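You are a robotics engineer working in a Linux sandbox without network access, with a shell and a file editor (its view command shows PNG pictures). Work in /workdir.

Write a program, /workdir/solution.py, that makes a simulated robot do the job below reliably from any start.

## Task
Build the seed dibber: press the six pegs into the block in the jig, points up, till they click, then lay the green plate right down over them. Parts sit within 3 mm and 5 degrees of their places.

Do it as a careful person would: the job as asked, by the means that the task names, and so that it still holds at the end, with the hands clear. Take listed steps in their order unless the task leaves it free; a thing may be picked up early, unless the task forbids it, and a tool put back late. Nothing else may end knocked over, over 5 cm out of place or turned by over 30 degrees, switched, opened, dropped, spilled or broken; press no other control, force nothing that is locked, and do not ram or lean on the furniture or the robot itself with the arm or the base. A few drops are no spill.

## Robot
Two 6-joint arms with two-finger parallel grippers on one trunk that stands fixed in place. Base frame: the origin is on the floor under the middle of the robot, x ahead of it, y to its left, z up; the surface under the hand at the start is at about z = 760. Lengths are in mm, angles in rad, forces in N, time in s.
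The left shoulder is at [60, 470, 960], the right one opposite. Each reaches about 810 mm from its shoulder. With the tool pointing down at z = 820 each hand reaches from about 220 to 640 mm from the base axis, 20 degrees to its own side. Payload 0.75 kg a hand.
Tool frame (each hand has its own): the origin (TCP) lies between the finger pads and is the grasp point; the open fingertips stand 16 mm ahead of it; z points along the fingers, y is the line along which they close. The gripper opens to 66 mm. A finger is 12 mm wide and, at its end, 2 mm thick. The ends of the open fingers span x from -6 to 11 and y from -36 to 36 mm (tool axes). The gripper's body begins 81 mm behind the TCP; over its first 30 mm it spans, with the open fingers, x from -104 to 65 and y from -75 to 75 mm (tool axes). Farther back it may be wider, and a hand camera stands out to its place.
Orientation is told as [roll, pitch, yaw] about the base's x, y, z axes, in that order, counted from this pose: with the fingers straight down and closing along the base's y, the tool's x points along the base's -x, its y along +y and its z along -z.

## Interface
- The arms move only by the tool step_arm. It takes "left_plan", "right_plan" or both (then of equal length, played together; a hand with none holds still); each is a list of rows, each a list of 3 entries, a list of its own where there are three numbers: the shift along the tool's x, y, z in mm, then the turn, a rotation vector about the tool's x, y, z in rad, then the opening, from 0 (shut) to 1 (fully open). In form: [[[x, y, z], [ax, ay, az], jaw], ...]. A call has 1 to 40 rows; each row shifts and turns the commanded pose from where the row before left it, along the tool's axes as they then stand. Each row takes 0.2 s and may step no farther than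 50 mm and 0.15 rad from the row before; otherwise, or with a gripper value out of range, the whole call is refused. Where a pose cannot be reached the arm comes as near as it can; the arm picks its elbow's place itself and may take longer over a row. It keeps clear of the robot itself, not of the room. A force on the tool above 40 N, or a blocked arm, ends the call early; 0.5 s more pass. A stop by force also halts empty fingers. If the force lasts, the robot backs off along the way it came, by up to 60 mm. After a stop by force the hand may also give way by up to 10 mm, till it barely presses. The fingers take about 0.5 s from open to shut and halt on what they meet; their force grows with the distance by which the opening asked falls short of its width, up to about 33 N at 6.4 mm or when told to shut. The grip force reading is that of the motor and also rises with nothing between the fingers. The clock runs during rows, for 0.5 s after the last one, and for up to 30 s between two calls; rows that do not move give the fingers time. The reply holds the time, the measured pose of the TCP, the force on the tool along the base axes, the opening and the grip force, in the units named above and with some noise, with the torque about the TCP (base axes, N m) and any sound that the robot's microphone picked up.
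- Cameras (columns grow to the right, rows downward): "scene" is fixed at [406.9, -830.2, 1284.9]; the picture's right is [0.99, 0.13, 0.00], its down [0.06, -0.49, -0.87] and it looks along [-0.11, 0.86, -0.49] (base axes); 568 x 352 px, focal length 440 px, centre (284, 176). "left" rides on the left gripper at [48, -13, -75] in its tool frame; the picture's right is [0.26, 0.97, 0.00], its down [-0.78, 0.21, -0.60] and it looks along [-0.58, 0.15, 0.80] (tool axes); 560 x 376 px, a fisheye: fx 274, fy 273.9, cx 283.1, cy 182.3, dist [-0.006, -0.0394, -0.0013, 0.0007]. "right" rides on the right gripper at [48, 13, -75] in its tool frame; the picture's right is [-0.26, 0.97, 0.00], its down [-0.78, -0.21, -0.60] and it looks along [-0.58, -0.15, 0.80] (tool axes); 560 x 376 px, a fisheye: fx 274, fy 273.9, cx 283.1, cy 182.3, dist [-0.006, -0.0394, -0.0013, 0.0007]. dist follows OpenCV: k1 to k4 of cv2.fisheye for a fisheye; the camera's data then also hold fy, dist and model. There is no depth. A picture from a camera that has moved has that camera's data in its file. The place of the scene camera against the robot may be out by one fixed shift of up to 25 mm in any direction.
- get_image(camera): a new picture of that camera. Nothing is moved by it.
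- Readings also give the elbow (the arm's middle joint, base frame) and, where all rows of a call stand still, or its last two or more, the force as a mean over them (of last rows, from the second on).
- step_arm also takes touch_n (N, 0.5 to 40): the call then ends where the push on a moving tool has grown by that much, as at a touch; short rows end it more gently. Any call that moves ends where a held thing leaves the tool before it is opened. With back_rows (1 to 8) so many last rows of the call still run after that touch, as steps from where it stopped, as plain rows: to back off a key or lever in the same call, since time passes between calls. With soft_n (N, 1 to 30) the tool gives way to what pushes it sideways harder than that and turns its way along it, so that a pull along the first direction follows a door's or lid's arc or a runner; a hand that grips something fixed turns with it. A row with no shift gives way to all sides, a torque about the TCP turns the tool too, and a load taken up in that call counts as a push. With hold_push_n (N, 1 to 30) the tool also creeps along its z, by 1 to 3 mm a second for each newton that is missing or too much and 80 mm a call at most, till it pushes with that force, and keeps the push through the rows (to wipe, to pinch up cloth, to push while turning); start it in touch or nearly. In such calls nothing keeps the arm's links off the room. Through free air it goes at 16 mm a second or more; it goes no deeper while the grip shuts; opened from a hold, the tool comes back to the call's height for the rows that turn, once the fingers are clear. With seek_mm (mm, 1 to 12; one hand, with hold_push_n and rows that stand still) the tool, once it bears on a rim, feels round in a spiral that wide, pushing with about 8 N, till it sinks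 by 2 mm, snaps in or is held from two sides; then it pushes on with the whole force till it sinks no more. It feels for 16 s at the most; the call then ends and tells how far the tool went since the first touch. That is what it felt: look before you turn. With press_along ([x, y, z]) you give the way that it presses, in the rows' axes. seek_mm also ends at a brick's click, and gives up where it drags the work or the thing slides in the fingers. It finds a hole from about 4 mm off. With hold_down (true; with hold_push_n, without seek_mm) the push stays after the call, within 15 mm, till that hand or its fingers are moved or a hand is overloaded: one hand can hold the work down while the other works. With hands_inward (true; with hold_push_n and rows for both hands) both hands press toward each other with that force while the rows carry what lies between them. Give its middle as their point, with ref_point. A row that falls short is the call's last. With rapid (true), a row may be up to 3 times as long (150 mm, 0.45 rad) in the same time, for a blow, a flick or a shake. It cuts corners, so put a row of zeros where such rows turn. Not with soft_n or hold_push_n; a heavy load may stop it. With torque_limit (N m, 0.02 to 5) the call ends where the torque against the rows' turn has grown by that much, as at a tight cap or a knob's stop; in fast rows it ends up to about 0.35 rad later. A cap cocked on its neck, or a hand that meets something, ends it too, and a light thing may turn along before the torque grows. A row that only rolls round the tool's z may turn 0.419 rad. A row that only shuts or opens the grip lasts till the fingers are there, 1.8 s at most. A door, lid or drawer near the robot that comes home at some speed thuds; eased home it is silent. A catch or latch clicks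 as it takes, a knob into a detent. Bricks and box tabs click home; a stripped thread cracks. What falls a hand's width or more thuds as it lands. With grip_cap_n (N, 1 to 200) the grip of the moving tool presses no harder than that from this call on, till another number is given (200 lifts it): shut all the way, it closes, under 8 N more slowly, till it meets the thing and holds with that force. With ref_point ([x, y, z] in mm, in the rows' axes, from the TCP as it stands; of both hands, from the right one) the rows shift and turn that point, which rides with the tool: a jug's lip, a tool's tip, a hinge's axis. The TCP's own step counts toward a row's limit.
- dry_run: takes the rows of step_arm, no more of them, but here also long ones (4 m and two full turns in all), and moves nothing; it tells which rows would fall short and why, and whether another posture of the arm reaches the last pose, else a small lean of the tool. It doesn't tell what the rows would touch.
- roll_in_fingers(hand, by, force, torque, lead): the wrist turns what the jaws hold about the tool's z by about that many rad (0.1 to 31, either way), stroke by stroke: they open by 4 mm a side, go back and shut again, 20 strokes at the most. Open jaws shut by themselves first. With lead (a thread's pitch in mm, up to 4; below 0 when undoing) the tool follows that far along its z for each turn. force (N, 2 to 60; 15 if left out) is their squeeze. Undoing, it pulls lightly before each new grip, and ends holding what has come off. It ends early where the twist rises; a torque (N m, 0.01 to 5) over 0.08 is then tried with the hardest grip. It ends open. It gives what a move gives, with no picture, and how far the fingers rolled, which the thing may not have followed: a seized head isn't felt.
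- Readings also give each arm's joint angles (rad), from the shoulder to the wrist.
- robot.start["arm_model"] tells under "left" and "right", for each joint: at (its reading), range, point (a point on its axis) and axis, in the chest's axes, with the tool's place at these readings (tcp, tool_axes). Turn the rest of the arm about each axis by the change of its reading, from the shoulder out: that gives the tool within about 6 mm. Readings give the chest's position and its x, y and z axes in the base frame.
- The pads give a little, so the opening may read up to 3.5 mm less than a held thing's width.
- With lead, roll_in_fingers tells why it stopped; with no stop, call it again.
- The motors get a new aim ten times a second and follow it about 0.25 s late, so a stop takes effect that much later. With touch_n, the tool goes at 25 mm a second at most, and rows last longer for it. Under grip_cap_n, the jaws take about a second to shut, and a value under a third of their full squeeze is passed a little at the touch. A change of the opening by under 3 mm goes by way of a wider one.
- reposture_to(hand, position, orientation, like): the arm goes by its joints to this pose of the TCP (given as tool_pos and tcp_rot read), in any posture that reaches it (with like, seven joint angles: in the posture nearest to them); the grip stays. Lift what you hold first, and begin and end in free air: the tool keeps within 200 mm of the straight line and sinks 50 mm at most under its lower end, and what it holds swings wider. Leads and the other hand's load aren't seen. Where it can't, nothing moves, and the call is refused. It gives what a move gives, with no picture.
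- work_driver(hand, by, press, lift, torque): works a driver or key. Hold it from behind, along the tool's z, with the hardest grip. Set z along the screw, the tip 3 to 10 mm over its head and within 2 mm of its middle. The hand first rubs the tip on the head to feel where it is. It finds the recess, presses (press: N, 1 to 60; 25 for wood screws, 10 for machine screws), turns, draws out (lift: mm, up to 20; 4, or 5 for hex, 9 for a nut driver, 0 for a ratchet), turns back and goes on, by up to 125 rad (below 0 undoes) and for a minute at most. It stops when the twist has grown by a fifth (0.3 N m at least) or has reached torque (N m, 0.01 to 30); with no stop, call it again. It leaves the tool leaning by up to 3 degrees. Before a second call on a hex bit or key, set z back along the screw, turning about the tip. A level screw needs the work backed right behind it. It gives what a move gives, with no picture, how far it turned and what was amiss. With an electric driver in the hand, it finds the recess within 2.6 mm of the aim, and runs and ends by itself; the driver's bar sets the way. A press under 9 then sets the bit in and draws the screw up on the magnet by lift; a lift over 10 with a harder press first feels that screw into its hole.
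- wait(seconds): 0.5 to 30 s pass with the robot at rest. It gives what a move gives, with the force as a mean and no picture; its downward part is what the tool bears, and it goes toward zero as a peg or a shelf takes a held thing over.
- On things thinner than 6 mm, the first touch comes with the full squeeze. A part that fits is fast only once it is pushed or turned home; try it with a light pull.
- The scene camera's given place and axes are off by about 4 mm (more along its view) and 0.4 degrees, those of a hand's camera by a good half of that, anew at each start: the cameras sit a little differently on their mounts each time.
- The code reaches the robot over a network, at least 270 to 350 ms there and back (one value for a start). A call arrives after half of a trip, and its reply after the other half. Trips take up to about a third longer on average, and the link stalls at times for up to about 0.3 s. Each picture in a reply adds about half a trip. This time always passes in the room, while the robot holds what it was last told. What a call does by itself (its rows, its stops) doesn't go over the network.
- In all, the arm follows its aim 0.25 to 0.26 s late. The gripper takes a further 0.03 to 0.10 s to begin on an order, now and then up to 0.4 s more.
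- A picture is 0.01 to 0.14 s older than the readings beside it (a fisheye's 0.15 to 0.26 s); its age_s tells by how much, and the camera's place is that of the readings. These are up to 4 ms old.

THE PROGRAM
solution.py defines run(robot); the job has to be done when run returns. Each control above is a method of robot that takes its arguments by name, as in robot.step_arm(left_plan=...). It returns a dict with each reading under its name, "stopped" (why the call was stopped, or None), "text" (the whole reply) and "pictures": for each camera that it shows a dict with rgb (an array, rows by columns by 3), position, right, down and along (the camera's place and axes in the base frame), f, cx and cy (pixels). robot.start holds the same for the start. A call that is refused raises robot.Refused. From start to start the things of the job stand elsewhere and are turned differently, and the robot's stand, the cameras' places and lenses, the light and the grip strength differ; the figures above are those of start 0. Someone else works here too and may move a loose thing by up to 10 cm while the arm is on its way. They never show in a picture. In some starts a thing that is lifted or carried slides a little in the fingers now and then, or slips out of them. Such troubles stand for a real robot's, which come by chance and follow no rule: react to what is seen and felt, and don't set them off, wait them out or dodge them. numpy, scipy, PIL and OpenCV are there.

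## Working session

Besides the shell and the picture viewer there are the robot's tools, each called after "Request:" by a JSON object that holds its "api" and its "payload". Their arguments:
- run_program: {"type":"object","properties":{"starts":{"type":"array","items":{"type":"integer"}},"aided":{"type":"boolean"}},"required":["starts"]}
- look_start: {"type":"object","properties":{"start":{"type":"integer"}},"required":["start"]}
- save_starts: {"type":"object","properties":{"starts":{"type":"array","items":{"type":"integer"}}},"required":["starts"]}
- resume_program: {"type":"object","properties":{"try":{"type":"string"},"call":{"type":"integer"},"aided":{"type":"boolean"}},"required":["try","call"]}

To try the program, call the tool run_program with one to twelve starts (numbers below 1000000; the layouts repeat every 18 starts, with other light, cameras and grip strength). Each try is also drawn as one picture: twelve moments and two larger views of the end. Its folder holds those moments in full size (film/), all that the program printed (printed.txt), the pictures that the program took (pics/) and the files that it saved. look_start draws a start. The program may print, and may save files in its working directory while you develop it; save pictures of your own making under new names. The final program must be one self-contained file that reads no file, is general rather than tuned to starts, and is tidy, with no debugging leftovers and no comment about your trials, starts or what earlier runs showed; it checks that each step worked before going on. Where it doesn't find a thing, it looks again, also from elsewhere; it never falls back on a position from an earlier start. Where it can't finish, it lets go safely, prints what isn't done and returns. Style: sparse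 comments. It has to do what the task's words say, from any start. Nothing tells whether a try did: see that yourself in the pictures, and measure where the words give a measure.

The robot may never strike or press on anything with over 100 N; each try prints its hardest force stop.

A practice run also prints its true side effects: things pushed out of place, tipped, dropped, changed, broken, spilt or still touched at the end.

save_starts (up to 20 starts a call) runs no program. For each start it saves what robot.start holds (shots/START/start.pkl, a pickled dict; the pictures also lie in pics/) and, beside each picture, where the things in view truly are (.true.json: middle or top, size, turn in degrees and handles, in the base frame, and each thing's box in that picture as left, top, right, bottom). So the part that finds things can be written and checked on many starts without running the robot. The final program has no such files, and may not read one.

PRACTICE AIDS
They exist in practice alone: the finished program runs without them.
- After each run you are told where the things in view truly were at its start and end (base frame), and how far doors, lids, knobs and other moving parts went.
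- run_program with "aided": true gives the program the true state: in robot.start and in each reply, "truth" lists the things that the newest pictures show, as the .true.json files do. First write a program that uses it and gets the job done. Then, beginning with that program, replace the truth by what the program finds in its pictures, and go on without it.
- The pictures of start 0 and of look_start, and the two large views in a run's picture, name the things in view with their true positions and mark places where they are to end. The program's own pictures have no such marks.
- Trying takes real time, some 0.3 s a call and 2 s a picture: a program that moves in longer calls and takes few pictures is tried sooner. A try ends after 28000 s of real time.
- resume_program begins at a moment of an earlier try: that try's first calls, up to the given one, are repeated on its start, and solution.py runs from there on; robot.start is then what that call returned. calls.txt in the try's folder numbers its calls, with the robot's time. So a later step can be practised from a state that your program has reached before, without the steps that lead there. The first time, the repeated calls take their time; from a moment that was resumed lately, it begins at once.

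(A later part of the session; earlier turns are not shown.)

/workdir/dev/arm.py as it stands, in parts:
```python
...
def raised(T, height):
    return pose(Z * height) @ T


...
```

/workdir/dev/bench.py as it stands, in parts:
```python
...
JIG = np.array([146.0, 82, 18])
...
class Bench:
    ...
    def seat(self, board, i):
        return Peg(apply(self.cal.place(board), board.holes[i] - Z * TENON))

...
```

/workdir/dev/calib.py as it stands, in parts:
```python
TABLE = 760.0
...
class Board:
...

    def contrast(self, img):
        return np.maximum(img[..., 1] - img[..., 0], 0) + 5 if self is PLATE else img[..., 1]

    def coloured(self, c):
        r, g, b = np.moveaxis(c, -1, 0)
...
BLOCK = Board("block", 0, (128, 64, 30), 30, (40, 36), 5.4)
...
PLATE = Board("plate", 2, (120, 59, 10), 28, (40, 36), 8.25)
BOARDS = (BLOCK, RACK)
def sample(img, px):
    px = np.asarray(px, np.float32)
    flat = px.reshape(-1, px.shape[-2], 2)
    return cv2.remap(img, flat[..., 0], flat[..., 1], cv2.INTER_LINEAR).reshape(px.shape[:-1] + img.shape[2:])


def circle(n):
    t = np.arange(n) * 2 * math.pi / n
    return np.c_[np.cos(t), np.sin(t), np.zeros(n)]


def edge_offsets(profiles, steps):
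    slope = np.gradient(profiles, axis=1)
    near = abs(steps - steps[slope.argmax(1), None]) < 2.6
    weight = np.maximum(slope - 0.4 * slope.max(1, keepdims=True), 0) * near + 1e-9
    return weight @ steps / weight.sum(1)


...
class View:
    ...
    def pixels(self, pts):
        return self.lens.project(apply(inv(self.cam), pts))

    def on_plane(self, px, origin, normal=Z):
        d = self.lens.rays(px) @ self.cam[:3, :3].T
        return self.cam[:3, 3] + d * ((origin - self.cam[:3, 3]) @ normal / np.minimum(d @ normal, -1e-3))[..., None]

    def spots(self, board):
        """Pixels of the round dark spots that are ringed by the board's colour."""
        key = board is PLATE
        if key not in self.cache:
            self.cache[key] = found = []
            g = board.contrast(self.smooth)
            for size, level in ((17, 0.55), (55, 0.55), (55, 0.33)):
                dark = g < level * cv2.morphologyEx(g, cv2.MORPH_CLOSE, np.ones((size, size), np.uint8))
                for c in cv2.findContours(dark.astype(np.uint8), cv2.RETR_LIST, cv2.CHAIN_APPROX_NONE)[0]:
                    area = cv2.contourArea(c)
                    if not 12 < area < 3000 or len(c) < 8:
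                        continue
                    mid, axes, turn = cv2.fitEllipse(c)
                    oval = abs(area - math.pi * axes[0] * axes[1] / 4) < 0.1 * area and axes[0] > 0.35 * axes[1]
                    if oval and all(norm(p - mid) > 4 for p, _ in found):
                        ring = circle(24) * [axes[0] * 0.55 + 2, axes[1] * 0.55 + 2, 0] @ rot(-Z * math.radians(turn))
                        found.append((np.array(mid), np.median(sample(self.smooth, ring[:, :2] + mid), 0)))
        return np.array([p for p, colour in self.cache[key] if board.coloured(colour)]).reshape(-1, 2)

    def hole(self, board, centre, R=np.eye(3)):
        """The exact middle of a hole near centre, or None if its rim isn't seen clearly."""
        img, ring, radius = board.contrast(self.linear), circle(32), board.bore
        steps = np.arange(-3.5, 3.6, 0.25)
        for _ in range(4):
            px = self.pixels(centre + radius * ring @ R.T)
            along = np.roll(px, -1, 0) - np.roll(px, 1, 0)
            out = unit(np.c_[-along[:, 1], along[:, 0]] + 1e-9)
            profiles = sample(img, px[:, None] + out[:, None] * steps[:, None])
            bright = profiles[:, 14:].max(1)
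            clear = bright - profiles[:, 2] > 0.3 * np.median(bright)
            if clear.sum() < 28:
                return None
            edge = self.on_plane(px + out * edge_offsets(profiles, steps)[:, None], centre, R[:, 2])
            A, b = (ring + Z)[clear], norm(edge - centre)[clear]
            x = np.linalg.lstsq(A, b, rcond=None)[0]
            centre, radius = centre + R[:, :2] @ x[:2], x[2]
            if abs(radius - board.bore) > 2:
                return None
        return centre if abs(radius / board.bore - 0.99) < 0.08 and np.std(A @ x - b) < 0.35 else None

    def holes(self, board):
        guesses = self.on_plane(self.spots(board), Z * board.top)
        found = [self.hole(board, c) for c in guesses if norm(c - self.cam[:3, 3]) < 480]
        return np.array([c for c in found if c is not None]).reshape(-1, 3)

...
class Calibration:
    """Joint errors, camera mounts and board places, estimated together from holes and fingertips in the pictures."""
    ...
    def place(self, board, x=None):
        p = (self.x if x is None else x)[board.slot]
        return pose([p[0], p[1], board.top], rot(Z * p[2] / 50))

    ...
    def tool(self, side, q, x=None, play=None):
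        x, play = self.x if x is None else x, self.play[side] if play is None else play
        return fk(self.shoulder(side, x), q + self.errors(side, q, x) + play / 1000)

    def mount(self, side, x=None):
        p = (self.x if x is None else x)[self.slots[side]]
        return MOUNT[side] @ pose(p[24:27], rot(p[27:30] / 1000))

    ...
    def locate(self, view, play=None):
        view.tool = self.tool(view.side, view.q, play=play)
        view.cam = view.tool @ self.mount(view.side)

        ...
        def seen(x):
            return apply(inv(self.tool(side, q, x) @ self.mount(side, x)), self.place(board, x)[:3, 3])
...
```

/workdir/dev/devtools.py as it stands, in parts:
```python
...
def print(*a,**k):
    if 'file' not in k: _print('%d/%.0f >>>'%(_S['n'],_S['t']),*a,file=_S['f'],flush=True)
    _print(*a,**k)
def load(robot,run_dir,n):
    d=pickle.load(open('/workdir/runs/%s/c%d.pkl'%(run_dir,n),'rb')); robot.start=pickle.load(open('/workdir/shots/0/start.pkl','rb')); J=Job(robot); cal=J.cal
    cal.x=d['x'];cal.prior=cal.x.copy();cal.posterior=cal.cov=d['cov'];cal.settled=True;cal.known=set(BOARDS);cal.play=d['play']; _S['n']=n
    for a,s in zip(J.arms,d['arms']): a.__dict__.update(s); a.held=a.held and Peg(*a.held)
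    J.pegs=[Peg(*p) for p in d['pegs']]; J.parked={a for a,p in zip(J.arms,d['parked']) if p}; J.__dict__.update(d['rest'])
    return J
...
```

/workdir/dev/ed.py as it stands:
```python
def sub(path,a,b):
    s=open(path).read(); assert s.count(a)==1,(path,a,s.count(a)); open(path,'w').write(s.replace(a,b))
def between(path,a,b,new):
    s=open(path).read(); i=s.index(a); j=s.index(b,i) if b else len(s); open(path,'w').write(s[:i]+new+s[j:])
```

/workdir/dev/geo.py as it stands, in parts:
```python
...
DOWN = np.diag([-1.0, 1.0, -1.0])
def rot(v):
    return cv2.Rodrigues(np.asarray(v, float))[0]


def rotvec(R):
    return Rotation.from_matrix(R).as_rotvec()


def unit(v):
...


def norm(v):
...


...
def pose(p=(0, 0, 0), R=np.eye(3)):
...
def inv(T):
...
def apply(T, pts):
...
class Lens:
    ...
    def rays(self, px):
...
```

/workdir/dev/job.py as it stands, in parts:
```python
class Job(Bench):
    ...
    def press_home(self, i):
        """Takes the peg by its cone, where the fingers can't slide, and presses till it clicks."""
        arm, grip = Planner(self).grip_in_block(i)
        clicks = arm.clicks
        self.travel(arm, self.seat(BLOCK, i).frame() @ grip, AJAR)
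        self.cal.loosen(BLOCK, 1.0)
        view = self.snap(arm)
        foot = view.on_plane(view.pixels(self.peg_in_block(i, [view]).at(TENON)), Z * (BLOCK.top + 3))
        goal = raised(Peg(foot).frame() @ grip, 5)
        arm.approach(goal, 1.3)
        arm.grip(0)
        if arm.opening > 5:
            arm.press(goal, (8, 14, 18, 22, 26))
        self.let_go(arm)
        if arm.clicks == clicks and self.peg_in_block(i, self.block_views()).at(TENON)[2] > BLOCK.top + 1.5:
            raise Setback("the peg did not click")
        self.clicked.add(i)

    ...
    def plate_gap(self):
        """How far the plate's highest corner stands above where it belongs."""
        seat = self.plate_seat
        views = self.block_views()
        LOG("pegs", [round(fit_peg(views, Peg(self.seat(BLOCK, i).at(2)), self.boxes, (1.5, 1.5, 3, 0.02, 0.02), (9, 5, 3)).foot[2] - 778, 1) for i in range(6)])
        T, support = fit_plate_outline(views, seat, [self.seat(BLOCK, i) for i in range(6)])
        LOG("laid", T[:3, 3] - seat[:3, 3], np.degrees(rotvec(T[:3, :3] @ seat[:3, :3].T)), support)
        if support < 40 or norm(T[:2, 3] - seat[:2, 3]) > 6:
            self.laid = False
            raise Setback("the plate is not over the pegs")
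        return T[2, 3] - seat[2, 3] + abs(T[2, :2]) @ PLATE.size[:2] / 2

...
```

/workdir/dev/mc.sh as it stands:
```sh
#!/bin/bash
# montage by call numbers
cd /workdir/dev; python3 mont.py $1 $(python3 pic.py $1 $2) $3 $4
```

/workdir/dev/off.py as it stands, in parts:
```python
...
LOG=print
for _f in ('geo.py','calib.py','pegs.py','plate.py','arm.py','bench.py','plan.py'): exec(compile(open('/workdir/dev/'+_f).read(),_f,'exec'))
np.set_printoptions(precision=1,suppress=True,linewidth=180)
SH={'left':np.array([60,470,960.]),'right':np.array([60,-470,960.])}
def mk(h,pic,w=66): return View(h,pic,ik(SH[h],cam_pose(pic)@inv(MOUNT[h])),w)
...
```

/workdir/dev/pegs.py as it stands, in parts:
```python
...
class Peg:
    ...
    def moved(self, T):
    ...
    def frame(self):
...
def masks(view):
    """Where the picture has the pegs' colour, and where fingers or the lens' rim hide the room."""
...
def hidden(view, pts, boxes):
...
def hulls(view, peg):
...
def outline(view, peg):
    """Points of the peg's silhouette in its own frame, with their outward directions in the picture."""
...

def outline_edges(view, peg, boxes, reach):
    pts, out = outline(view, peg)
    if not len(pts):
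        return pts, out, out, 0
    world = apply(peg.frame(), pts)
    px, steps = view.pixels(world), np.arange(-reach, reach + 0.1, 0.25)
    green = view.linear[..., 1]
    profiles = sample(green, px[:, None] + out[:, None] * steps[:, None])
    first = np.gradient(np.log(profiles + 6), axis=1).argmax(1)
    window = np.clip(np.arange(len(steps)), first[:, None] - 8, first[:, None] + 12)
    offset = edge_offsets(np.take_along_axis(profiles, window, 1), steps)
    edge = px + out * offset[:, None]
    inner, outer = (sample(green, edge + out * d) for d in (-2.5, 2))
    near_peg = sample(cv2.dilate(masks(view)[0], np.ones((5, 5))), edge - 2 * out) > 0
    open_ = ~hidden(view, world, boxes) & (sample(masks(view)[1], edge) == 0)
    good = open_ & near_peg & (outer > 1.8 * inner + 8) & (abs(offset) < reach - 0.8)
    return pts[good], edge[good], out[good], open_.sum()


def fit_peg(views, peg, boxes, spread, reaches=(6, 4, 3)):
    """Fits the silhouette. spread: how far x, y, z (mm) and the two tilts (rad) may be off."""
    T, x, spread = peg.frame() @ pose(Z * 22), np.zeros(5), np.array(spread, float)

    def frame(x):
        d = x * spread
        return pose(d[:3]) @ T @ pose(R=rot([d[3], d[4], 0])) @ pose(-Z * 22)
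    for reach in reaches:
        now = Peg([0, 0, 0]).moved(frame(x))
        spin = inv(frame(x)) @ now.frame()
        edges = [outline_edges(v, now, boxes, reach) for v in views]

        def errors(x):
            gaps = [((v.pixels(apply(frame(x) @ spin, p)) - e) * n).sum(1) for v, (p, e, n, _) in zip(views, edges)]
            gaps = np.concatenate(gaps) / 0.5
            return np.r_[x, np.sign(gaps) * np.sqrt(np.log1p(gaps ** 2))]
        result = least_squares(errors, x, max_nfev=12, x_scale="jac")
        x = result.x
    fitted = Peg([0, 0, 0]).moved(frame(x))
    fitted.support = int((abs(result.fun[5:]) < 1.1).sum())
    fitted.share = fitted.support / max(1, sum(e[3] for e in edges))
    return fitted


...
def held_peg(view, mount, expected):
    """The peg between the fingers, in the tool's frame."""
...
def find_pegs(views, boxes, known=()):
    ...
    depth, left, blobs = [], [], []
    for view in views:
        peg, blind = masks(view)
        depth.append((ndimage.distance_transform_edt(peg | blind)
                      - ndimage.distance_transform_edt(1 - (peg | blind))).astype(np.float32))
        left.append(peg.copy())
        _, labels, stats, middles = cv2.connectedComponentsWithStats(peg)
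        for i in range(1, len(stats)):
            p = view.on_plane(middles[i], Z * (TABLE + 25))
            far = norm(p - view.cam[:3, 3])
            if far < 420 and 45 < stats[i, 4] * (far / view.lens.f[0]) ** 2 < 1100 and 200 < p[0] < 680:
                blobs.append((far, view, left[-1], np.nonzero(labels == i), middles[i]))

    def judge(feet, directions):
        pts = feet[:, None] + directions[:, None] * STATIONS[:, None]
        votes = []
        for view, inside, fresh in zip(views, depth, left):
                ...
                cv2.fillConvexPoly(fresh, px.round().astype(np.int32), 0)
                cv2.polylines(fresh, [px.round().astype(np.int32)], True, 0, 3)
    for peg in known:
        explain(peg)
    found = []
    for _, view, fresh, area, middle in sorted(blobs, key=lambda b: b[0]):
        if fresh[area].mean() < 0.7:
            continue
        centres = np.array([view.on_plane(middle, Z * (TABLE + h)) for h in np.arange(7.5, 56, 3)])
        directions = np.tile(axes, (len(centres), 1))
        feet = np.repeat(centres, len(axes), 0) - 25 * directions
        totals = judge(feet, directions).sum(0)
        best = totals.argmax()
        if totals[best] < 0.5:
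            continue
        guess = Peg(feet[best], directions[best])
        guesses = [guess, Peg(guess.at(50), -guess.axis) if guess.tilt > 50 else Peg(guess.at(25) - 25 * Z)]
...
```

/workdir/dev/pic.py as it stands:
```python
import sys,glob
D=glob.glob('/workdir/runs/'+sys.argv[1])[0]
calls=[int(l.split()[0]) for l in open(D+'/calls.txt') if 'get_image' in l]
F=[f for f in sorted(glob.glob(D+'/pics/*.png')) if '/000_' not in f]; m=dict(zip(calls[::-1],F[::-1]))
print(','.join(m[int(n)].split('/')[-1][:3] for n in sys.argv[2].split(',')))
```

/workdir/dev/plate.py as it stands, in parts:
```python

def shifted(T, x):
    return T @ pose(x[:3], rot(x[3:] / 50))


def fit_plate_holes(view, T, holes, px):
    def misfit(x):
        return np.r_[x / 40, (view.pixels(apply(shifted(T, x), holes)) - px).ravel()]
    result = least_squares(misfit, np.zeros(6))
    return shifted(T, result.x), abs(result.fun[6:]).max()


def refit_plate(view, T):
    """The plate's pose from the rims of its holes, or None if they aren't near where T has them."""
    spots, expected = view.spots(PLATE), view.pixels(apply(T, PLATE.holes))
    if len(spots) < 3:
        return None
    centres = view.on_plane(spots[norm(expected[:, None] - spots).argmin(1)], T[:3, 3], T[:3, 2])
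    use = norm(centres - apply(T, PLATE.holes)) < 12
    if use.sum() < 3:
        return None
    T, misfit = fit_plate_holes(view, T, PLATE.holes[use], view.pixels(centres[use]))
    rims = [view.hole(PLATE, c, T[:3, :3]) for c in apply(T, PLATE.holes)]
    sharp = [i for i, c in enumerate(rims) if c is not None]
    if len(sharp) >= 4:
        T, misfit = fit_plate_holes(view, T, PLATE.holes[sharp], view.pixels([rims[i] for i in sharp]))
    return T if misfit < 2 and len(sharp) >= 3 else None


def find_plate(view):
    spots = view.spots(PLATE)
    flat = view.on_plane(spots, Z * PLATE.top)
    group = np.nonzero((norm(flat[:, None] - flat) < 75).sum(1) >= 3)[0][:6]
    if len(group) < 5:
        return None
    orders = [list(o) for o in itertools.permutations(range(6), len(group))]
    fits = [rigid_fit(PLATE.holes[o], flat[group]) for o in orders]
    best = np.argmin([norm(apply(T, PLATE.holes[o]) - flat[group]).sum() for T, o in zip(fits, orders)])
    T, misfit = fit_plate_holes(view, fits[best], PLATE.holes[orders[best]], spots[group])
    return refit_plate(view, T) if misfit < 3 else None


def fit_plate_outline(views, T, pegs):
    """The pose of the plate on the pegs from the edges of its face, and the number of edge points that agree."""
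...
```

View /workdir/pics/m1.png

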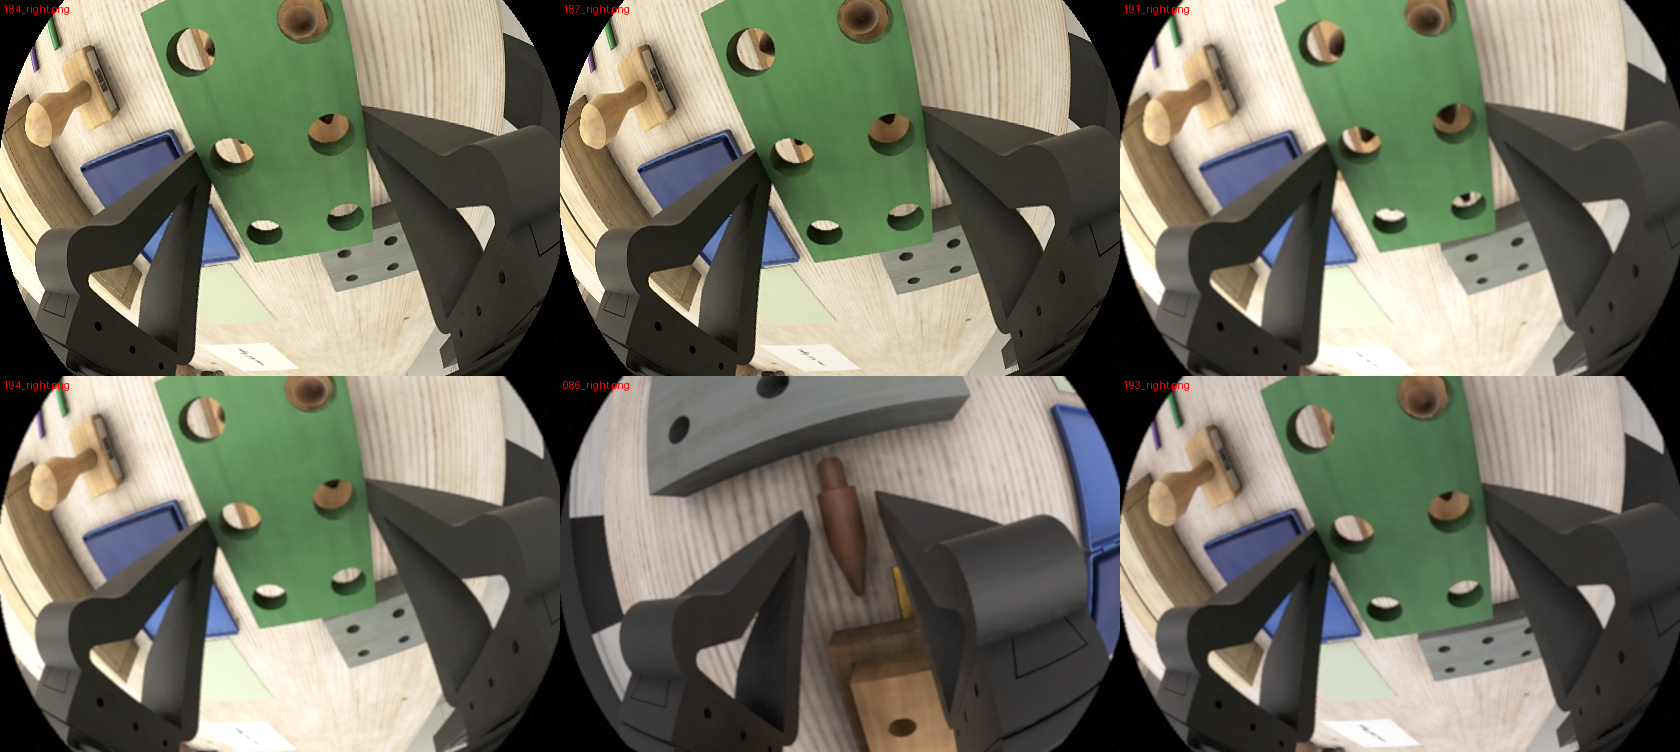

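```bash
cd /workdir/dev; mkdir -p old; cp *.py old/; python3 - <<'EOF'
exec(open('ed.py').read())
sub('calib.py','''    def contrast(self, img):
        return np.maximum(img[..., 1] - img[..., 0], 0) + 5 if self is PLATE else img[..., 1]

''','')
sub('calib.py','''        key = board is PLATE
        if key not in self.cache:
            self.cache[key] = found = []
            g = board.contrast(self.smooth)
''','''        if "spots" not in self.cache:
            self.cache["spots"] = found = []
            g = self.smooth[..., 1]
''')
sub('calib.py','in self.cache[key] if','in self.cache["spots"] if')
sub('calib.py','''    def hole(self, board, centre, R=np.eye(3)):''','''    def hole(self, board, centre):''')
sub('calib.py','board.contrast(self.linear)','self.linear[..., 1]')
sub('calib.py','[:, None], centre, R[:, 2])','[:, None], centre)')
sub('calib.py','centre + R[:, :2] @ x[:2], x[2]','centre + x * [1, 1, 0], x[2]')
sub('calib.py','radius * ring @ R.T)','radius * ring)')
between('calib.py','    def on_plane(','    def spots(','''    def on_plane(self, px, height):
        d = self.lens.rays(px) @ self.cam[:3, :3].T
        return self.cam[:3, 3] + d * ((height - self.cam[2, 3]) / np.minimum(d[..., 2:], -1e-3))

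    def edges(self, guide, px, out, reach):
        """Where guide rises most on the line through each pixel, made exact by the colours on both sides."""
        steps, near = np.arange(-reach, reach + 0.1, 0.25), np.arange(-2.5, 2.6, 0.25)
        slope = np.gradient(sample(guide, px[:, None] + out[:, None] * steps[:, None]), axis=1)
        rough = px + out * steps[(slope * (1 - 0.4 * abs(steps) / reach)).argmax(1), None]
        colours = sample(self.linear, rough[:, None] + out[:, None] * near[:, None])
        change = colours[:, -1:] - colours[:, :1]
        return rough + out * edge_offsets((colours * change).sum(2), near)[:, None]

''')
sub('calib.py','[:, None], centre)','[:, None], board.top)')
sub('calib.py','self.spots(board), Z * board.top)','self.spots(board), board.top)')
sub('pegs.py','Z * (TABLE + 25))','TABLE + 25)')
sub('pegs.py','Z * (TABLE + h))','TABLE + h)')
sub('job.py','Z * (BLOCK.top + 3))','BLOCK.top + 3)')
between('pegs.py','def outline_edges(','def fit_peg(','''def outline_edges(view, peg, boxes, reach):
    pts, out = outline(view, peg)
    if not len(pts):
        return pts, out, out, 0
    if "pallor" not in view.cache:
        r, g, _ = np.moveaxis(np.log(cv2.GaussianBlur(view.linear, (0, 0), 0.6) + 6), -1, 0)
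        view.cache["pallor"] = 3.5 * g - 2.5 * r
    world = apply(peg.frame(), pts)
    px = view.pixels(world)
    edge = view.edges(view.cache["pallor"], px, out, reach)
    inner, outer = (sample(view.cache["pallor"], edge + out * d) for d in (-2.5, 2))
    near_peg = sample(cv2.dilate(masks(view)[0], np.ones((5, 5))), edge - 2 * out) > 0
    open_ = ~hidden(view, world, boxes) & (sample(masks(view)[1], edge) == 0)
    open_ &= sample(view.linear[..., 1], edge + 2 * out) > 9
    good = open_ & near_peg & (outer > inner + 0.7) & (norm(edge - px) < reach - 0.8)
    return pts[good], edge[good], out[good], open_.sum()


''')
open('plate.py','w').write('''

def shifted(T, x):
    return T @ pose(x[:3], rot(x[3:] / 50))


def plate_face(view):
    """Where the picture shows the plate's face, without the darker walls."""
    if "face" not in view.cache:
        green, level = PLATE.coloured(view.smooth).astype(np.uint8), view.smooth[..., 1]
        top = cv2.dilate(cv2.erode(green, np.ones((5, 5))) * level, np.ones((25, 25)))
        view.cache["face"] = green * ((level > 0.72 * top) & (top > 0))
    return view.cache["face"]


def plate_edges(holes):
    """Points on the edges of the plate's face and their directions away from it."""
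    edges = [((out / 2 + u * np.cross(Z, out)) * PLATE.size, out) for out, n in ((X, 12), (Y, 24), (-X, 12), (-Y, 24))
             for u in np.linspace(-0.45, 0.45, n)]
    edges += [(hole + PLATE.bore * out, -out) for hole in PLATE.holes for out in circle(12) if holes]
    return np.array(edges).swapaxes(0, 1)


def fit_plate(views, T, spread, pegs=(), reaches=(16, 8, 3)):
    """The plate's pose from the edges of its face, and the share of them that the views confirm."""
    pts, away = plate_edges(not pegs)
    x, spread = np.zeros(6), np.array(spread, float)
    guides = [cv2.GaussianBlur(1 - plate_face(view).astype(np.float32), (0, 0), 1) for view in views]
    covers = [masks(view)[1].copy() for view in views]
    for (view, cover), peg in itertools.product(zip(views, covers), pegs):
        for _, px in hulls(view, peg):
            cv2.fillConvexPoly(cover, px.round().astype(np.int32), 1)
            cv2.polylines(cover, [px.round().astype(np.int32)], True, 1, 7)
    for reach in reaches:
        marks = []
        for view, guide, cover in zip(views, guides, covers):
            px, ahead = (view.pixels(apply(shifted(T, x * spread), pts + d)) for d in (0, np.cross(Z, away)))
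            out = unit(ahead - px + 1e-9)[:, ::-1] * [-1, 1]
            edge = view.edges(guide, px, out, reach)
            good = (sample(guide, edge + 2 * out) > sample(guide, edge - 2.5 * out) + 0.5) & (sample(cover, edge) == 0)
            marks.append((view, pts[good], edge[good], out[good]))

        def errors(x):
            gaps = [((v.pixels(apply(shifted(T, x * spread), p)) - e) * n).sum(1) for v, p, e, n in marks]
            gaps = np.concatenate(gaps) * 5 / reach
            return np.r_[x, np.sign(gaps) * np.sqrt(np.log1p(gaps ** 2))]
        result = least_squares(errors, x, max_nfev=20)
        x = result.x
    return shifted(T, x * spread), (abs(result.fun[6:]) < 1.3).sum() / len(pts) / len(views)


def refit_plate(view, T):
    fits = [fit_plate([view], pose(-Z * drop) @ T, [5] * 6) for drop in (0, 8)]
    T, share = max(fits, key=lambda fit: fit[1])
    return T if share > 0.4 else None


def find_plate(view):
    fits = []
    for contour in cv2.findContours(plate_face(view), cv2.RETR_EXTERNAL, cv2.CHAIN_APPROX_NONE)[0]:
        flat = view.on_plane(contour[:, 0], PLATE.top)
        middle, sides, turn = cv2.minAreaRect(flat[:, :2].astype(np.float32))
        if min(sides) < 25 or not 70 < max(sides) < 190 or norm(flat - view.cam[:3, 3]).min() > 350:
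            continue
        level = pose([*middle, PLATE.top], rot(Z * math.radians(turn + 90 * (sides[0] < sides[1]))))
        signs = np.array([[1, 1, 0], [1, -1, 0], [-1, 1, 0], [-1, -1, 0]])
        corners = contour[(apply(inv(level), flat) @ signs.T).argmax(0), 0]
        for tilt in (0, -25, 25):
            x = least_squares(lambda x: (view.pixels(apply(shifted(level, x), signs * PLATE.size / 2)) - corners).ravel(),
                              [0, 0, 0, tilt, 0, 0]).x
            fits.append(fit_plate([view], shifted(level, x), [10] * 6, reaches=(8, 5, 3)))
        fits.append(fit_plate([view], level, [10] * 6))
    T, share = max(fits, key=lambda fit: fit[1], default=(None, 0))
    LOG("find_plate", round(share, 2))
    return T if share > 0.45 else None
''')
between('job.py','        T, support = fit_plate_outline(views','            self.laid = False','''        T, share = fit_plate(views, seat, (2, 2, 10, 5, 5, 1), [self.seat(BLOCK, i) for i in range(6)])
        LOG("laid", T[:3, 3] - seat[:3, 3], np.degrees(rotvec(T[:3, :3] @ seat[:3, :3].T)), round(share, 2))
        if share < 0.25 or norm(T[:2, 3] - seat[:2, 3]) > 6:
''')
EOF
cat >> off.py <<'EOF'
def nums(s): return [np.array(m.split(),float) for m in re.findall(r'\[([-\d. e]+)\]',s)]
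class Run:
    def __init__(s,run):
        s.D=D=glob.glob('/workdir/runs/'+run)[0]; s.log=open(D+'/log.txt').read().strip().split('\n')
        s.ck={int(f.split('/c')[-1][:-4]):f for f in glob.glob(D+'/c*.pkl')}
        calls=[int(l.split()[0]) for l in open(D+'/calls.txt') if 'get_image' in l]
        F=[f for f in sorted(glob.glob(D+'/pics/*.png')) if '/000_' not in f]; s.m=dict(zip(calls[::-1],F[::-1]))
    def state(s,n): return pickle.load(open(s.ck[max([k for k in s.ck if k<=n] or [min(s.ck)])],'rb'))
    def view(s,n):
        d=s.state(n); s.cal=cal=Calibration(SH); cal.x=d['x']; f=s.m[n]; h=f.split('_')[-1][:-4]
        p=json.load(open(f[:-4]+'.json')); p['rgb']=np.array(Image.open(f).convert('RGB')); v=mk(h,p); cal.locate(v)
        s.boxes=[(cal.place(b), b.size) for b in BOARDS] + [(raised(cal.place(BLOCK), -12), JIG)]
        return v
def callno(l): return int(l.split('/')[0])
def runs(pat): return [d.split('/')[-1] for d in sorted(glob.glob('/workdir/runs/'+pat))]
EOF
cat > t12.py <<'EOF'
exec(open('off.py').read())
LOG=lambda *a: print(a[1],end=' ')
def show(T): return 'None' if T is None else '%s %s'%(T[:3,3],T[:2,2]*57.3)
for run in runs(sys.argv[1]):
    R=Run(run); print(run)
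    n0=[callno(l) for l in R.log if 'plate grip' in l][0]
    for n in [k for k in sorted(R.m) if 14<k<27]+[n0]:
        t=time.time(); T=find_plate(R.view(n)); print('  find',n,show(T),round(time.time()-t,2)) if T is not None or n==n0 else 0
    for l in R.log:
        if ' plate [' in l and 'held' not in l:
            v=R.view(callno(l)); print('  refit',show(refit_plate(v,T)),fit_plate([v],T,[5]*6)[1].round(2),nums(l)[0])
        if 'held plate' in l:
            v=R.view(callno(l)); H=pose(nums(l)[0],DOWN); S=refit_plate(v,v.tool@H); print('  held',nums(l),show(None if S is None else inv(v.tool)@S), S is not None and fit_plate([v],S,[5]*6)[1].round(2))
        if ' laid' in l:
            vs=[R.view(callno(l)-2),R.view(callno(l))]; B=R.cal.place(BLOCK)
            for dz in (0,-12): T,s=fit_plate(vs,raised(B,10+dz),(2,2,10,5,5,1),[Peg(apply(B,h-Z*12)) for h in BLOCK.holes]); print('  laid',show(inv(raised(B,10))@T),s.round(2))
EOF
export OMP_NUM_THREADS=1; python3 t12.py '017*'
```

```text
017_start0
0 0.18 0.83   find 21 [ 490.5 -307.   786.1] [-0.4  0.2] 0.1
0 0 0.94   find 153 [ 490.  -304.8  788.7] [ 0.5 -0.1] 0.1
  refit [ 490.  -304.3  787.7] [-0.  -0.2] 0.85 [ 489.9 -304.3  787.8]
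  refit [ 489.4 -304.6  787.5] [ 0.1 -0.1] 0.9 [ 489.4 -304.6  787.4]
  held [array([2.7, 0. , 6.4]), array([ 2.7, -0.5,  8.6])] [ 2.4 -0.1  6.1] [-5.1  0.4] 0.7
  held [array([ 2.7, -0.5,  8.6]), array([ 2.8, -0.5,  8.5])] [ 2.4 -0.1  6.2] [-5.1  0.4] 0.67
  laid [-0.2 -0.1  1.3] [-0.4 -0.7] 0.44
  laid [-0.2 -0.1  1.3] [-0.3 -0.8] 0.44
017_start14
0.61   find 16 [ 302.7 -275.2  789.9] [ 0.2 -0.5] 0.13
0 0.83   find 20 [ 302.9 -277.2  787.6] [0.1 0.1] 0.09
0 0 0.17 0.94   find 198 [ 302.4 -276.   787.2] [-0.2 -0.1] 0.09
  refit [ 302.3 -276.2  787.6] [-0.4 -0.2] 0.89 [ 302.4 -276.   787.9]
  refit [ 302.2 -276.5  787.8] [-0.2  0. ] 0.87 [ 302.5 -276.3  788. ]
  held [array([2.9, 0. , 5.7]), array([ 2.4, -0.3,  7.4])] [ 2.8 -0.   5.2] [0.1 0.3] 0.42
  held [array([ 2.4, -0.3,  7.4]), array([ 2.8, -0.1,  5.5])] [ 2.8 -0.   5.2] [0.1 0.6] 0.58
  laid [-0.8 -1.5  0. ] [ 0.8 -0.2] 0.51
  laid [-0.9 -1.5 -0. ] [ 0.9 -0.2] 0.51
017_start2
0 0.74   find 18 [ 353.5 -382.5  786.4] [-0.3  0.5] 0.1
0.36 0 0 0.33 0.97   find 137 [ 352.4 -379.8  787.2] [-0.1  0.2] 0.09
  refit [ 351.7 -380.4  787.7] [-0.1  0.2] 0.92 [ 351.7 -380.4  787.6]
  refit [ 351.1 -380.5  787.8] [0.1 0.1] 0.87 [ 351.2 -380.5  787.6]
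  refit [ 348.2 -378.8  787.6] [-0.1  0.1] 0.92 [ 348.2 -378.8  787.5]
  refit [ 347.9 -379.   787.6] [0.1 0.1] 0.86 [ 348.  -379.1  787.5]
  held [array([3.2, 0. , 6.2]), array([ 3.3, -0.5, 15.6])] [ 3.7 -0.  12.6] [0.3 0. ] 0.7
  held [array([ 3.3, -0.5, 15.6])] [ 3.6 -0.1 12.7] [ 0.4 -0.2] 0.7
  laid [ 1.8  0.9 -0.2] [0.2 0.4] 0.49
  laid [ 1.8  0.9 -0.2] [0.2 0.4] 0.49
017_start3
0 0.94   find 18 [ 409.4 -305.3  788.6] [-0.1  0.2] 0.09
0 0 0 0.26 0.94   find 142 [ 410.  -304.7  788.7] [-0.3  0. ] 0.1
  refit [ 409.7 -304.7  788.1] [-0.4  0. ] 0.88 [ 409.7 -304.8  788.1]
  refit [ 409.6 -304.7  788.4] [-0.1  0. ] 0.89 [ 409.6 -304.7  788.2]
  held [array([3.6, 0. , 6.1])] [ 3.6 -0.1  6.3] [ 0.1 -0.1] 0.73
  held [array([3.6, 0. , 6.1])] [ 3.6 -0.1  6.3] [ 0.1 -0.2] 0.67
  laid [1.  0.9 0.9] [0.4 0.3] 0.51
  laid [1.  0.9 0.9] [0.6 0.4] 0.49
017_start5
0 0.88   find 18 [ 383.6 -359.7  787.2] [-0.1  0.2] 0.09
0 0 0 0.47   find 26 [ 382.7 -359.6  786.1] [0.4 0.2] 0.16
0.94   find 150 [ 384.7 -359.2  788.5] [0.3 0.3] 0.1
  refit [ 385.4 -359.   788.1] [0.1 0.1] 0.93 [ 385.4 -359.   788. ]
  refit [ 385.  -358.9  788.1] [ 0. -0.] 0.89 [ 385.1 -359.   788. ]
  held [array([3.5, 0. , 6.2])] [ 3.5 -0.1  6.7] [-0.1  0.1] 0.65
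  held [array([3.5, 0. , 6.2])] [ 3.5 -0.1  6.6] [-0.1 -0. ] 0.65
  laid [-0.3  0.4  0.3] [ 0.2 -0.6] 0.58
  laid [-0.3  0.4  0.3] [ 0.2 -0.7] 0.58
017_start6
0.43 0 0.76   find 20 [ 291.3 -323.9  787.6] [0.3 0.3] 0.08
0 0 0.49   find 26 [ 289.3 -322.6  787.4] [0.  0.2] 0.15
0.95   find 143 [ 290.5 -323.1  787.4] [0.3 0.2] 0.09
  refit [ 290.  -322.6  787.1] [-0.   0.1] 0.87 [ 289.9 -322.6  787.1]
  refit [ 289.7 -323.1  787.1] [0.  0.2] 0.87 [ 289.7 -323.1  787. ]
  held [array([2.8, 0. , 5.4])] [ 2.8 -0.1  5.2] [-0.2  0. ] 0.7
  held [array([2.8, 0. , 5.4])] [ 2.9 -0.   5.2] [-0.1  0. ] 0.72
  laid [-0.1 -0.6  0.6] [ 0.1 -0.7] 0.56
  laid [-0.  -0.6  0.6] [ 0.2 -0.6] 0.56
```

```bash
cd /workdir/dev; cat > t13.py <<'EOF'
exec(open('off.py').read())
LOG=lambda *a: 0
for run in runs(sys.argv[1]):
    R=Run(run); print(run)
    for k,l in enumerate(R.log):
        n=callno(l)
        if ' plan ' in l:
            foot=nums(l)[0]; peg=min([Peg(*p) for p in R.state(n)['pegs']],key=lambda p:norm(p.foot-foot)); seen=peg; print('\n  ',n,round(foot[2]),end=': ')
        if ' pick ' in l or 'not seen' in l:
            v=R.view(n); old=nums(l)[0][:2] if ' pick ' in l else np.zeros(2)
            f=fit_peg([v],seen,R.boxes,(3,3,.01,1e-4 if peg.upright else .15,1e-4),(9,5,3)); seen=f
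            print('%s %d/%.2f(%s)'%((f.foot-peg.foot)[:2]-old,f.support,f.share,l.split(']')[1].split()[0] if ' pick ' in l else '-'),end=' ')
        if '   held' in l:
            v=R.view(n); e=nums(l); h=seen.moved(inv(last.tool)); exp=Peg(e[0],h.axis*[1,0,1]); f=held_peg(v,R.cal.mount(v.side),exp)
            print('| held',f.foot-exp.foot,round((f.axis-exp.axis)[0]*57.3),getattr(f,'support',0),'old',e[1],end=' ')
        elif ' pick ' in l: last=v
    print()
EOF
export OMP_NUM_THREADS=1; python3 t13.py '017*' | grep -v '^$'; cat t5.py
```

```text
017_start0
   29 760: [-0.  0.] 44/1.00(44) [0.1 0. ] 51/0.81(58) | held [-0.4 -0.3  0.4] 0 33 old [-0.5 -0.4  0.6] 
   46 760: [-0.9 -0.5] 46/0.88(47) [-0.9 -0.3] 42/0.81(45) [-0.9 -0.2] 41/0.76(45) | held [-0.6  0.2 -0.5] 0 41 old [-0.7  0.3 -0.3] 
   69 760: [ 0.  -0.1] 61/0.95(61) [0. 0.] 60/0.88(69) | held [-0.8 -0.1  0.6] 0 34 old [-0.8 -0.2  0.6] 
   87 760: [-0.2 -0.5] 61/1.00(61) [-0.2 -0.6] 65/0.90(66) [-0.3 -0.7] 62/0.87(66) [-0.2 -0.7] 61/0.86(65) | held [-0.7 -0.2 -0.3] 0 36 old [-0.7 -0.2 -0.2] 
   110 774: [1.  0.4] 47/0.92(47) [1.  0.3] 38/0.88(37) | held [-0.5  0.2  0.2] 0 51 old [-0.5  0.2  0.2] 
   131 774: [ 0.2 -0.5] 51/1.00(51) [ 0.2 -0.5] 34/0.94(34) | held [-0.1  0.2 -0.2] 0 43 old [-0.1  0.2 -0.1] 
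017_start14
   26 760: [ 0.  -0.2] 43/1.00(43) [-0.  -0.3] 48/0.83(48) | held [-0.9 -0.1  0. ] 0 33 old [-1.  -0.2  0.4] 
   44 774: [-0.1 -0.1] 28/0.80(21) [-0.1 -0.9] 11/0.85(-) 
   54 760: [0.2 0. ] 48/0.96(47) [ 0.1 -0. ] 48/0.86(49) | held [-0.5 -0.2  0.3] 0 43 old [-0.5 -0.2  0.3] 
   72 774: [-0.1 -0.2] 32/0.84(29) [ 0.1 -0. ] 7/0.78(-) 
   83 760: [-0.1 -0.4] 17/0.68(14) [0.3 0.1] 2/1.00(-) 
   93 760: [ 0.1 -0.6] 15/0.71(-) 
   102 774: [-0.1 -0. ] 35/0.67(25) [ 0.2 -0.1] 0/0.00(-) 
   112 774: [ 0.1 -0.1] 39/0.78(34) [ 0.2 -0.2] 20/0.80(20) | held [-0.9 -0.1  0.1] 0 32 old [-0.9 -0.2  0.2] 
   128 760: [-0.1  0.3] 15/0.56(-) 
   136 760: [-0.4 -2.2] 35/0.88(30) [-0.4 -1.8] 34/0.87(30) | held [ 0.2 -0.   0.1] 0 23 old [ 0.2 -0.1  0.2] 
   153 760: [ 0. -1.] 48/0.91(50) [ 0.  -0.9] 46/0.88(48) | held [-0.4 -0.2  1. ] 0 40 old [-0.5 -0.2  1. ] 
   172 768: [-0.  -1.1] 76/1.00(77) [0.9 0.3] 79/0.96(78) | held [ 0.7  0.2 -0.8] 0 46 old [ 0.7  0.2 -0.9] 
017_start2
   26 774: [-0.4 -0.5] 30/0.67(16) [-0.5 -0.8] 22/0.81(23) | held [-0.3 -0.2 -0. ] 0 33 old [-0.3 -0.2  0.1] 
   44 774: [ 0.4 -0.9] 44/0.86(26) [-0.  -0.9] 23/0.85(22) | held [ 0.2 -0.2 -0.3] 0 32 old [ 0.2 -0.2 -0.3] 
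   62 760: [-1.7 -2.5] 56/0.97(57) [-1.7 -2.2] 63/0.89(62) | held [-0.3 -0.  -0.9] 0 43 old [-0.4 -0.1 -0.3] 
   79 760: [-0.  0.] 58/0.92(57) [0. 0.] 45/0.57(46) | held [-1.5  0.2  2.5] 0 53 old [-1.6  0.2  2.7] 
   99 760: [-0. -0.] 61/0.92(61) [-0. -0.] 72/0.89(75) | held [ 0.2 -0.2 -0.8] 0 39 old [ 0.2 -0.2 -0.7] 
   117 760: [-0.3 -0.7] 24/0.63(22) [-0.2 -0.7] 18/0.75(15) | held [-0.6 -0.2 -0. ] 0 32 old [-0.6 -0.3  0.2] 
017_start3
   26 774: [-0.2 -0.3] 38/0.78(29) [-0.3 -0.2] 27/0.79(27) | held [-0.3 -0.2  0.3] 0 32 old [-0.3 -0.2  0.5] 
   42 774: [-2.  -0.8] 49/0.96(50) [-1.9 -0.7] 30/0.86(29) | held [-0.  -0.2  1.9] 0 37 old [ 0.1 -0.2  1.9] 
   59 774: [-1.6 -0.3] 45/0.88(45) [-1.8 -0.6] 30/0.77(28) | held [-1.1 -0.1  0.5] 0 40 old [-1.2 -0.2  0.6] 
   79 760: [-0.  0.] 57/0.97(59) [-0.  0.] 70/0.92(70) | held [-0.3  0.2 -0.4] 0 43 old [-0.2  0.2 -0.5] 
   101 760: [-0.   0.4] 52/0.84(51) [-0.3  0.4] 61/0.94(61) | held [ 0.3  0.1 -0.1] 0 57 old [ 0.3  0.1 -0.1] 
   119 760: [-0. -0.] 57/0.98(57) [ 0. -0.] 70/0.97(69) | held [0.3 0.2 0.2] 0 47 old [0.4 0.2 0.1] 
017_start5
   26 760: [-0.1 -0.2] 43/0.98(44) [-0.2 -0.1] 46/0.81(44) | held [ 0.1 -0.3  0.8] 0 24 old [ 0.2 -0.2  0.4] 
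   44 774: [-0.7  0.5] 47/0.98(43) [-0.3  0.8] 28/0.90(28) | held [ 0.1 -0.2  0.2] 0 37 old [ 0.1 -0.2  0.1] 
   62 768: [-1.5 -0.1] 66/0.87(60) [-0.3  0. ] 50/0.88(-) 
   73 768: [-0.7 -0.5] 64/0.89(61) [-0.8 -0.3] 70/0.93(57) | held [ 0.3 -0.1 -0.1] 0 56 old [ 0.3 -0.1 -0.1] 
   90 760: [-0.4 -0.2] 58/0.97(58) [-0.4  0.1] 54/0.83(56) | held [-0.6 -0.3  1. ] 0 44 old [-0.6 -0.3  1.1] 
   109 760: [-0.1 -0. ] 56/0.88(56) [-0. -0.] 65/0.96(64) | held [ 0.5 -0.2  0.2] 0 50 old [ 0.5 -0.2  0. ] 
   127 760: [-0.  0.] 61/0.94(61) [0. 0.] 71/0.92(73) | held [-1.1  0.2  0. ] 0 54 old [-1.1  0.2  0.2] 
017_start6
   26 760: [-0.1 -0. ] 41/0.98(42) [-0.1  0. ] 57/0.89(54) | held [-0.6 -0.2  0.4] 0 31 old [-0.7 -0.2  0.7] 
   44 774: [-0.9  0. ] 44/0.96(43) [-0.9 -0.1] 29/0.88(30) | held [-1.2 -0.2  0.8] 0 42 old [-1.2 -0.2  0.9] 
   61 774: [-0.3 -0. ] 45/0.96(44) [-0.5 -0.3] 37/0.90(39) | held [-0.4 -0.1  0. ] 0 45 old [-0.5 -0.1  0.3] 
   80 774: [-0.2 -0.3] 45/0.87(39) [-0.4 -0.5] 32/0.89(31) | held [-0.5 -0.2  0.6] 0 37 old [-0.5 -0.2  0.6] 
   98 761: [ 0.3 -0.3] 40/0.71(39) [ 0.3 -0.4] 22/0.48(22) | held [-0.1  0.9 -0.1] 0 17 old [-3.9  0.8 -6. ] 
   121 760: [ 0. -0.] 60/0.95(59) [-0.  0.] 71/0.89(76) | held [-0.1  0.1 -0.5] 0 57 old [-0.1  0.1 -0.5] 
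exec(open('off.py').read())
for run in sys.argv[1:]:
    cal=Calibration(SH)
    for n,h,p in pics(run)[:14]:
        v=mk(h,p); cal.add(v)
        print(n,[(len(v.holes(b)),sum(m[0] is b for m in v.marks)) for b in BOARDS],cal.x[:9],[round(float(np.median([norm(u.pixels(apply(cal.place(b),b.holes[i]))-px) for b,i,px in u.marks])),1) for u in cal.pending if u.marks])
    for s in SIDES: print(cal.x[cal.slots[s]]/cal.ARM_SPREAD)
    boxes=[(cal.place(b),b.size) for b in cal.known]
    print([(p.foot,round(p.tilt)) for p in find_pegs(cal.pending,boxes)])
```

```bash
cd /workdir/dev; grep found ../runs/017_start6/log.txt; awk -F/ '$1>=98 && $1<=121' ../runs/017_start6/log.txt | cut -c1-170; python3 - <<'EOF'
exec(open('off.py').read())
R=Run('017_start6'); print([k for k in sorted(R.m) if 98<k<121])
EOF
```

```text
26/60 found [493.3  45.5 760. ] [-0.1 -0.  10. ] 302 0.888235294117647
26/60 found [363.4 -64.3 759.9] [-0.  0. 10.] 276 0.7439353099730458
26/60 found [466.  -33.4 760.8] [-4.   8.9  2. ] 231 0.5384615384615384
26/60 found [343.   94.1 773.3] [-0.  0. 10.] 219 0.8488372093023255
26/60 found [298.8  55.3 773.1] [-0.1 -0.1 10. ] 216 0.7605633802816901
26/60 found [301.2  97.  773.3] [-0.1 -0.  10. ] 180 0.7003891050583657
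98/206 --- checkpoint [0, 1, 2, 4] [0, 1, 2, 4]
98/206 plan 17.5 left [466.  -33.4 760.8] 79 -> [ 393.6 -153.4  778. ] ('block', 3) lean -50.0 direct 14.6 9.6 5.0
102/216 pick [-1.6 -3.   0. ] 39 0.7 [-6.6 -0.  83.8]
103/221 approach [-0.8 -2.5  1. ] [-0.2 -0.7  0.3]
104/224 approach [ 1.2 -0.1  1.1] [ 1.2 -0.8  1.6]
105/224 pick [-2.  -3.4  0. ] 22 0.35 [ 1.2 -0.2  1.4]
110/236    held [-12.9  -0.   27.5] -> [-3.9  0.8 -6. ] [5.5 0.  7.8] 15 24
111/239 approach [ 2.2 -1.3  3.6] [ 0.4 -0.3  0.8]
112/242 approach [ 0.8  1.4 -1.9] [ 1.   1.5 -1.8]
113/244 approach [0.7 0.9 0.5] [ 1.4  1.5 -0.1]
114/247 entered [ 1.6 -0.6 -1.6] [-2.9, 9.0, 5.7]
115/250 said ['the left tool went since the first touch: [0.5, -1.0, -6.4]', 'stopped in row 5 (left hand): it sank and bears again, or is held from two sides; the comman
115/250 seek ['the left tool went since the first touch: [0.5, -1.0, -6.4]', 'stopped in row 5 (left hand): it sank and bears again, or is held from two sides; the comman
115/250 entered [ 2.4 -2.2 -7.9] [0.8, -1.6, 0.6]
116/252 press 6 [-0.   0.4  0.3] [  2.3  -3.6  -2.5 -31.6  -2.2  21.8] [  0.9   1.3  -8.6 -25.3   1.8  25.3] [0.11, 3.67, 10.01] 0 13.4
117/254 press 12 [-0.4  1.  -1.4] [  2.5  -2.7  -1.2 -37.1  -2.6  10.6] [-0.2  2.8 -7.3 -9.7  3.  14.7] [2.58, -2.5, 12.84] 0 13.4
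118/256 said ['heard: snap']
118/256 press 16 [-0.9  1.6 -5.5] [  0.7   1.6   1.6 -23.   -0.5  -2.6] [-1.5  5.7 -7.3 10.1  4.   7.9] [3.53, -6.5, 17.18] 1 13.4
119/257 entered [  0.5  -0.8 -14.3] [-0.7, 3.8, 2.6]
121/260 --- checkpoint [0, 1, 2, 3, 4] [0, 1, 2, 3, 4]
121/260 plan 3.0 left [493.2  45.5 760. ] 0 -> [ 394.3 -113.7  778. ] ('block', 5) lean 25.0 direct 3.0 1.1 1.9
[102, 105, 110]
```

```bash
cd /workdir/dev; ./mc.sh 017_start6 102,105,110,3,9,22 100,0,480,300 1.45
```

```text
(no output)
```

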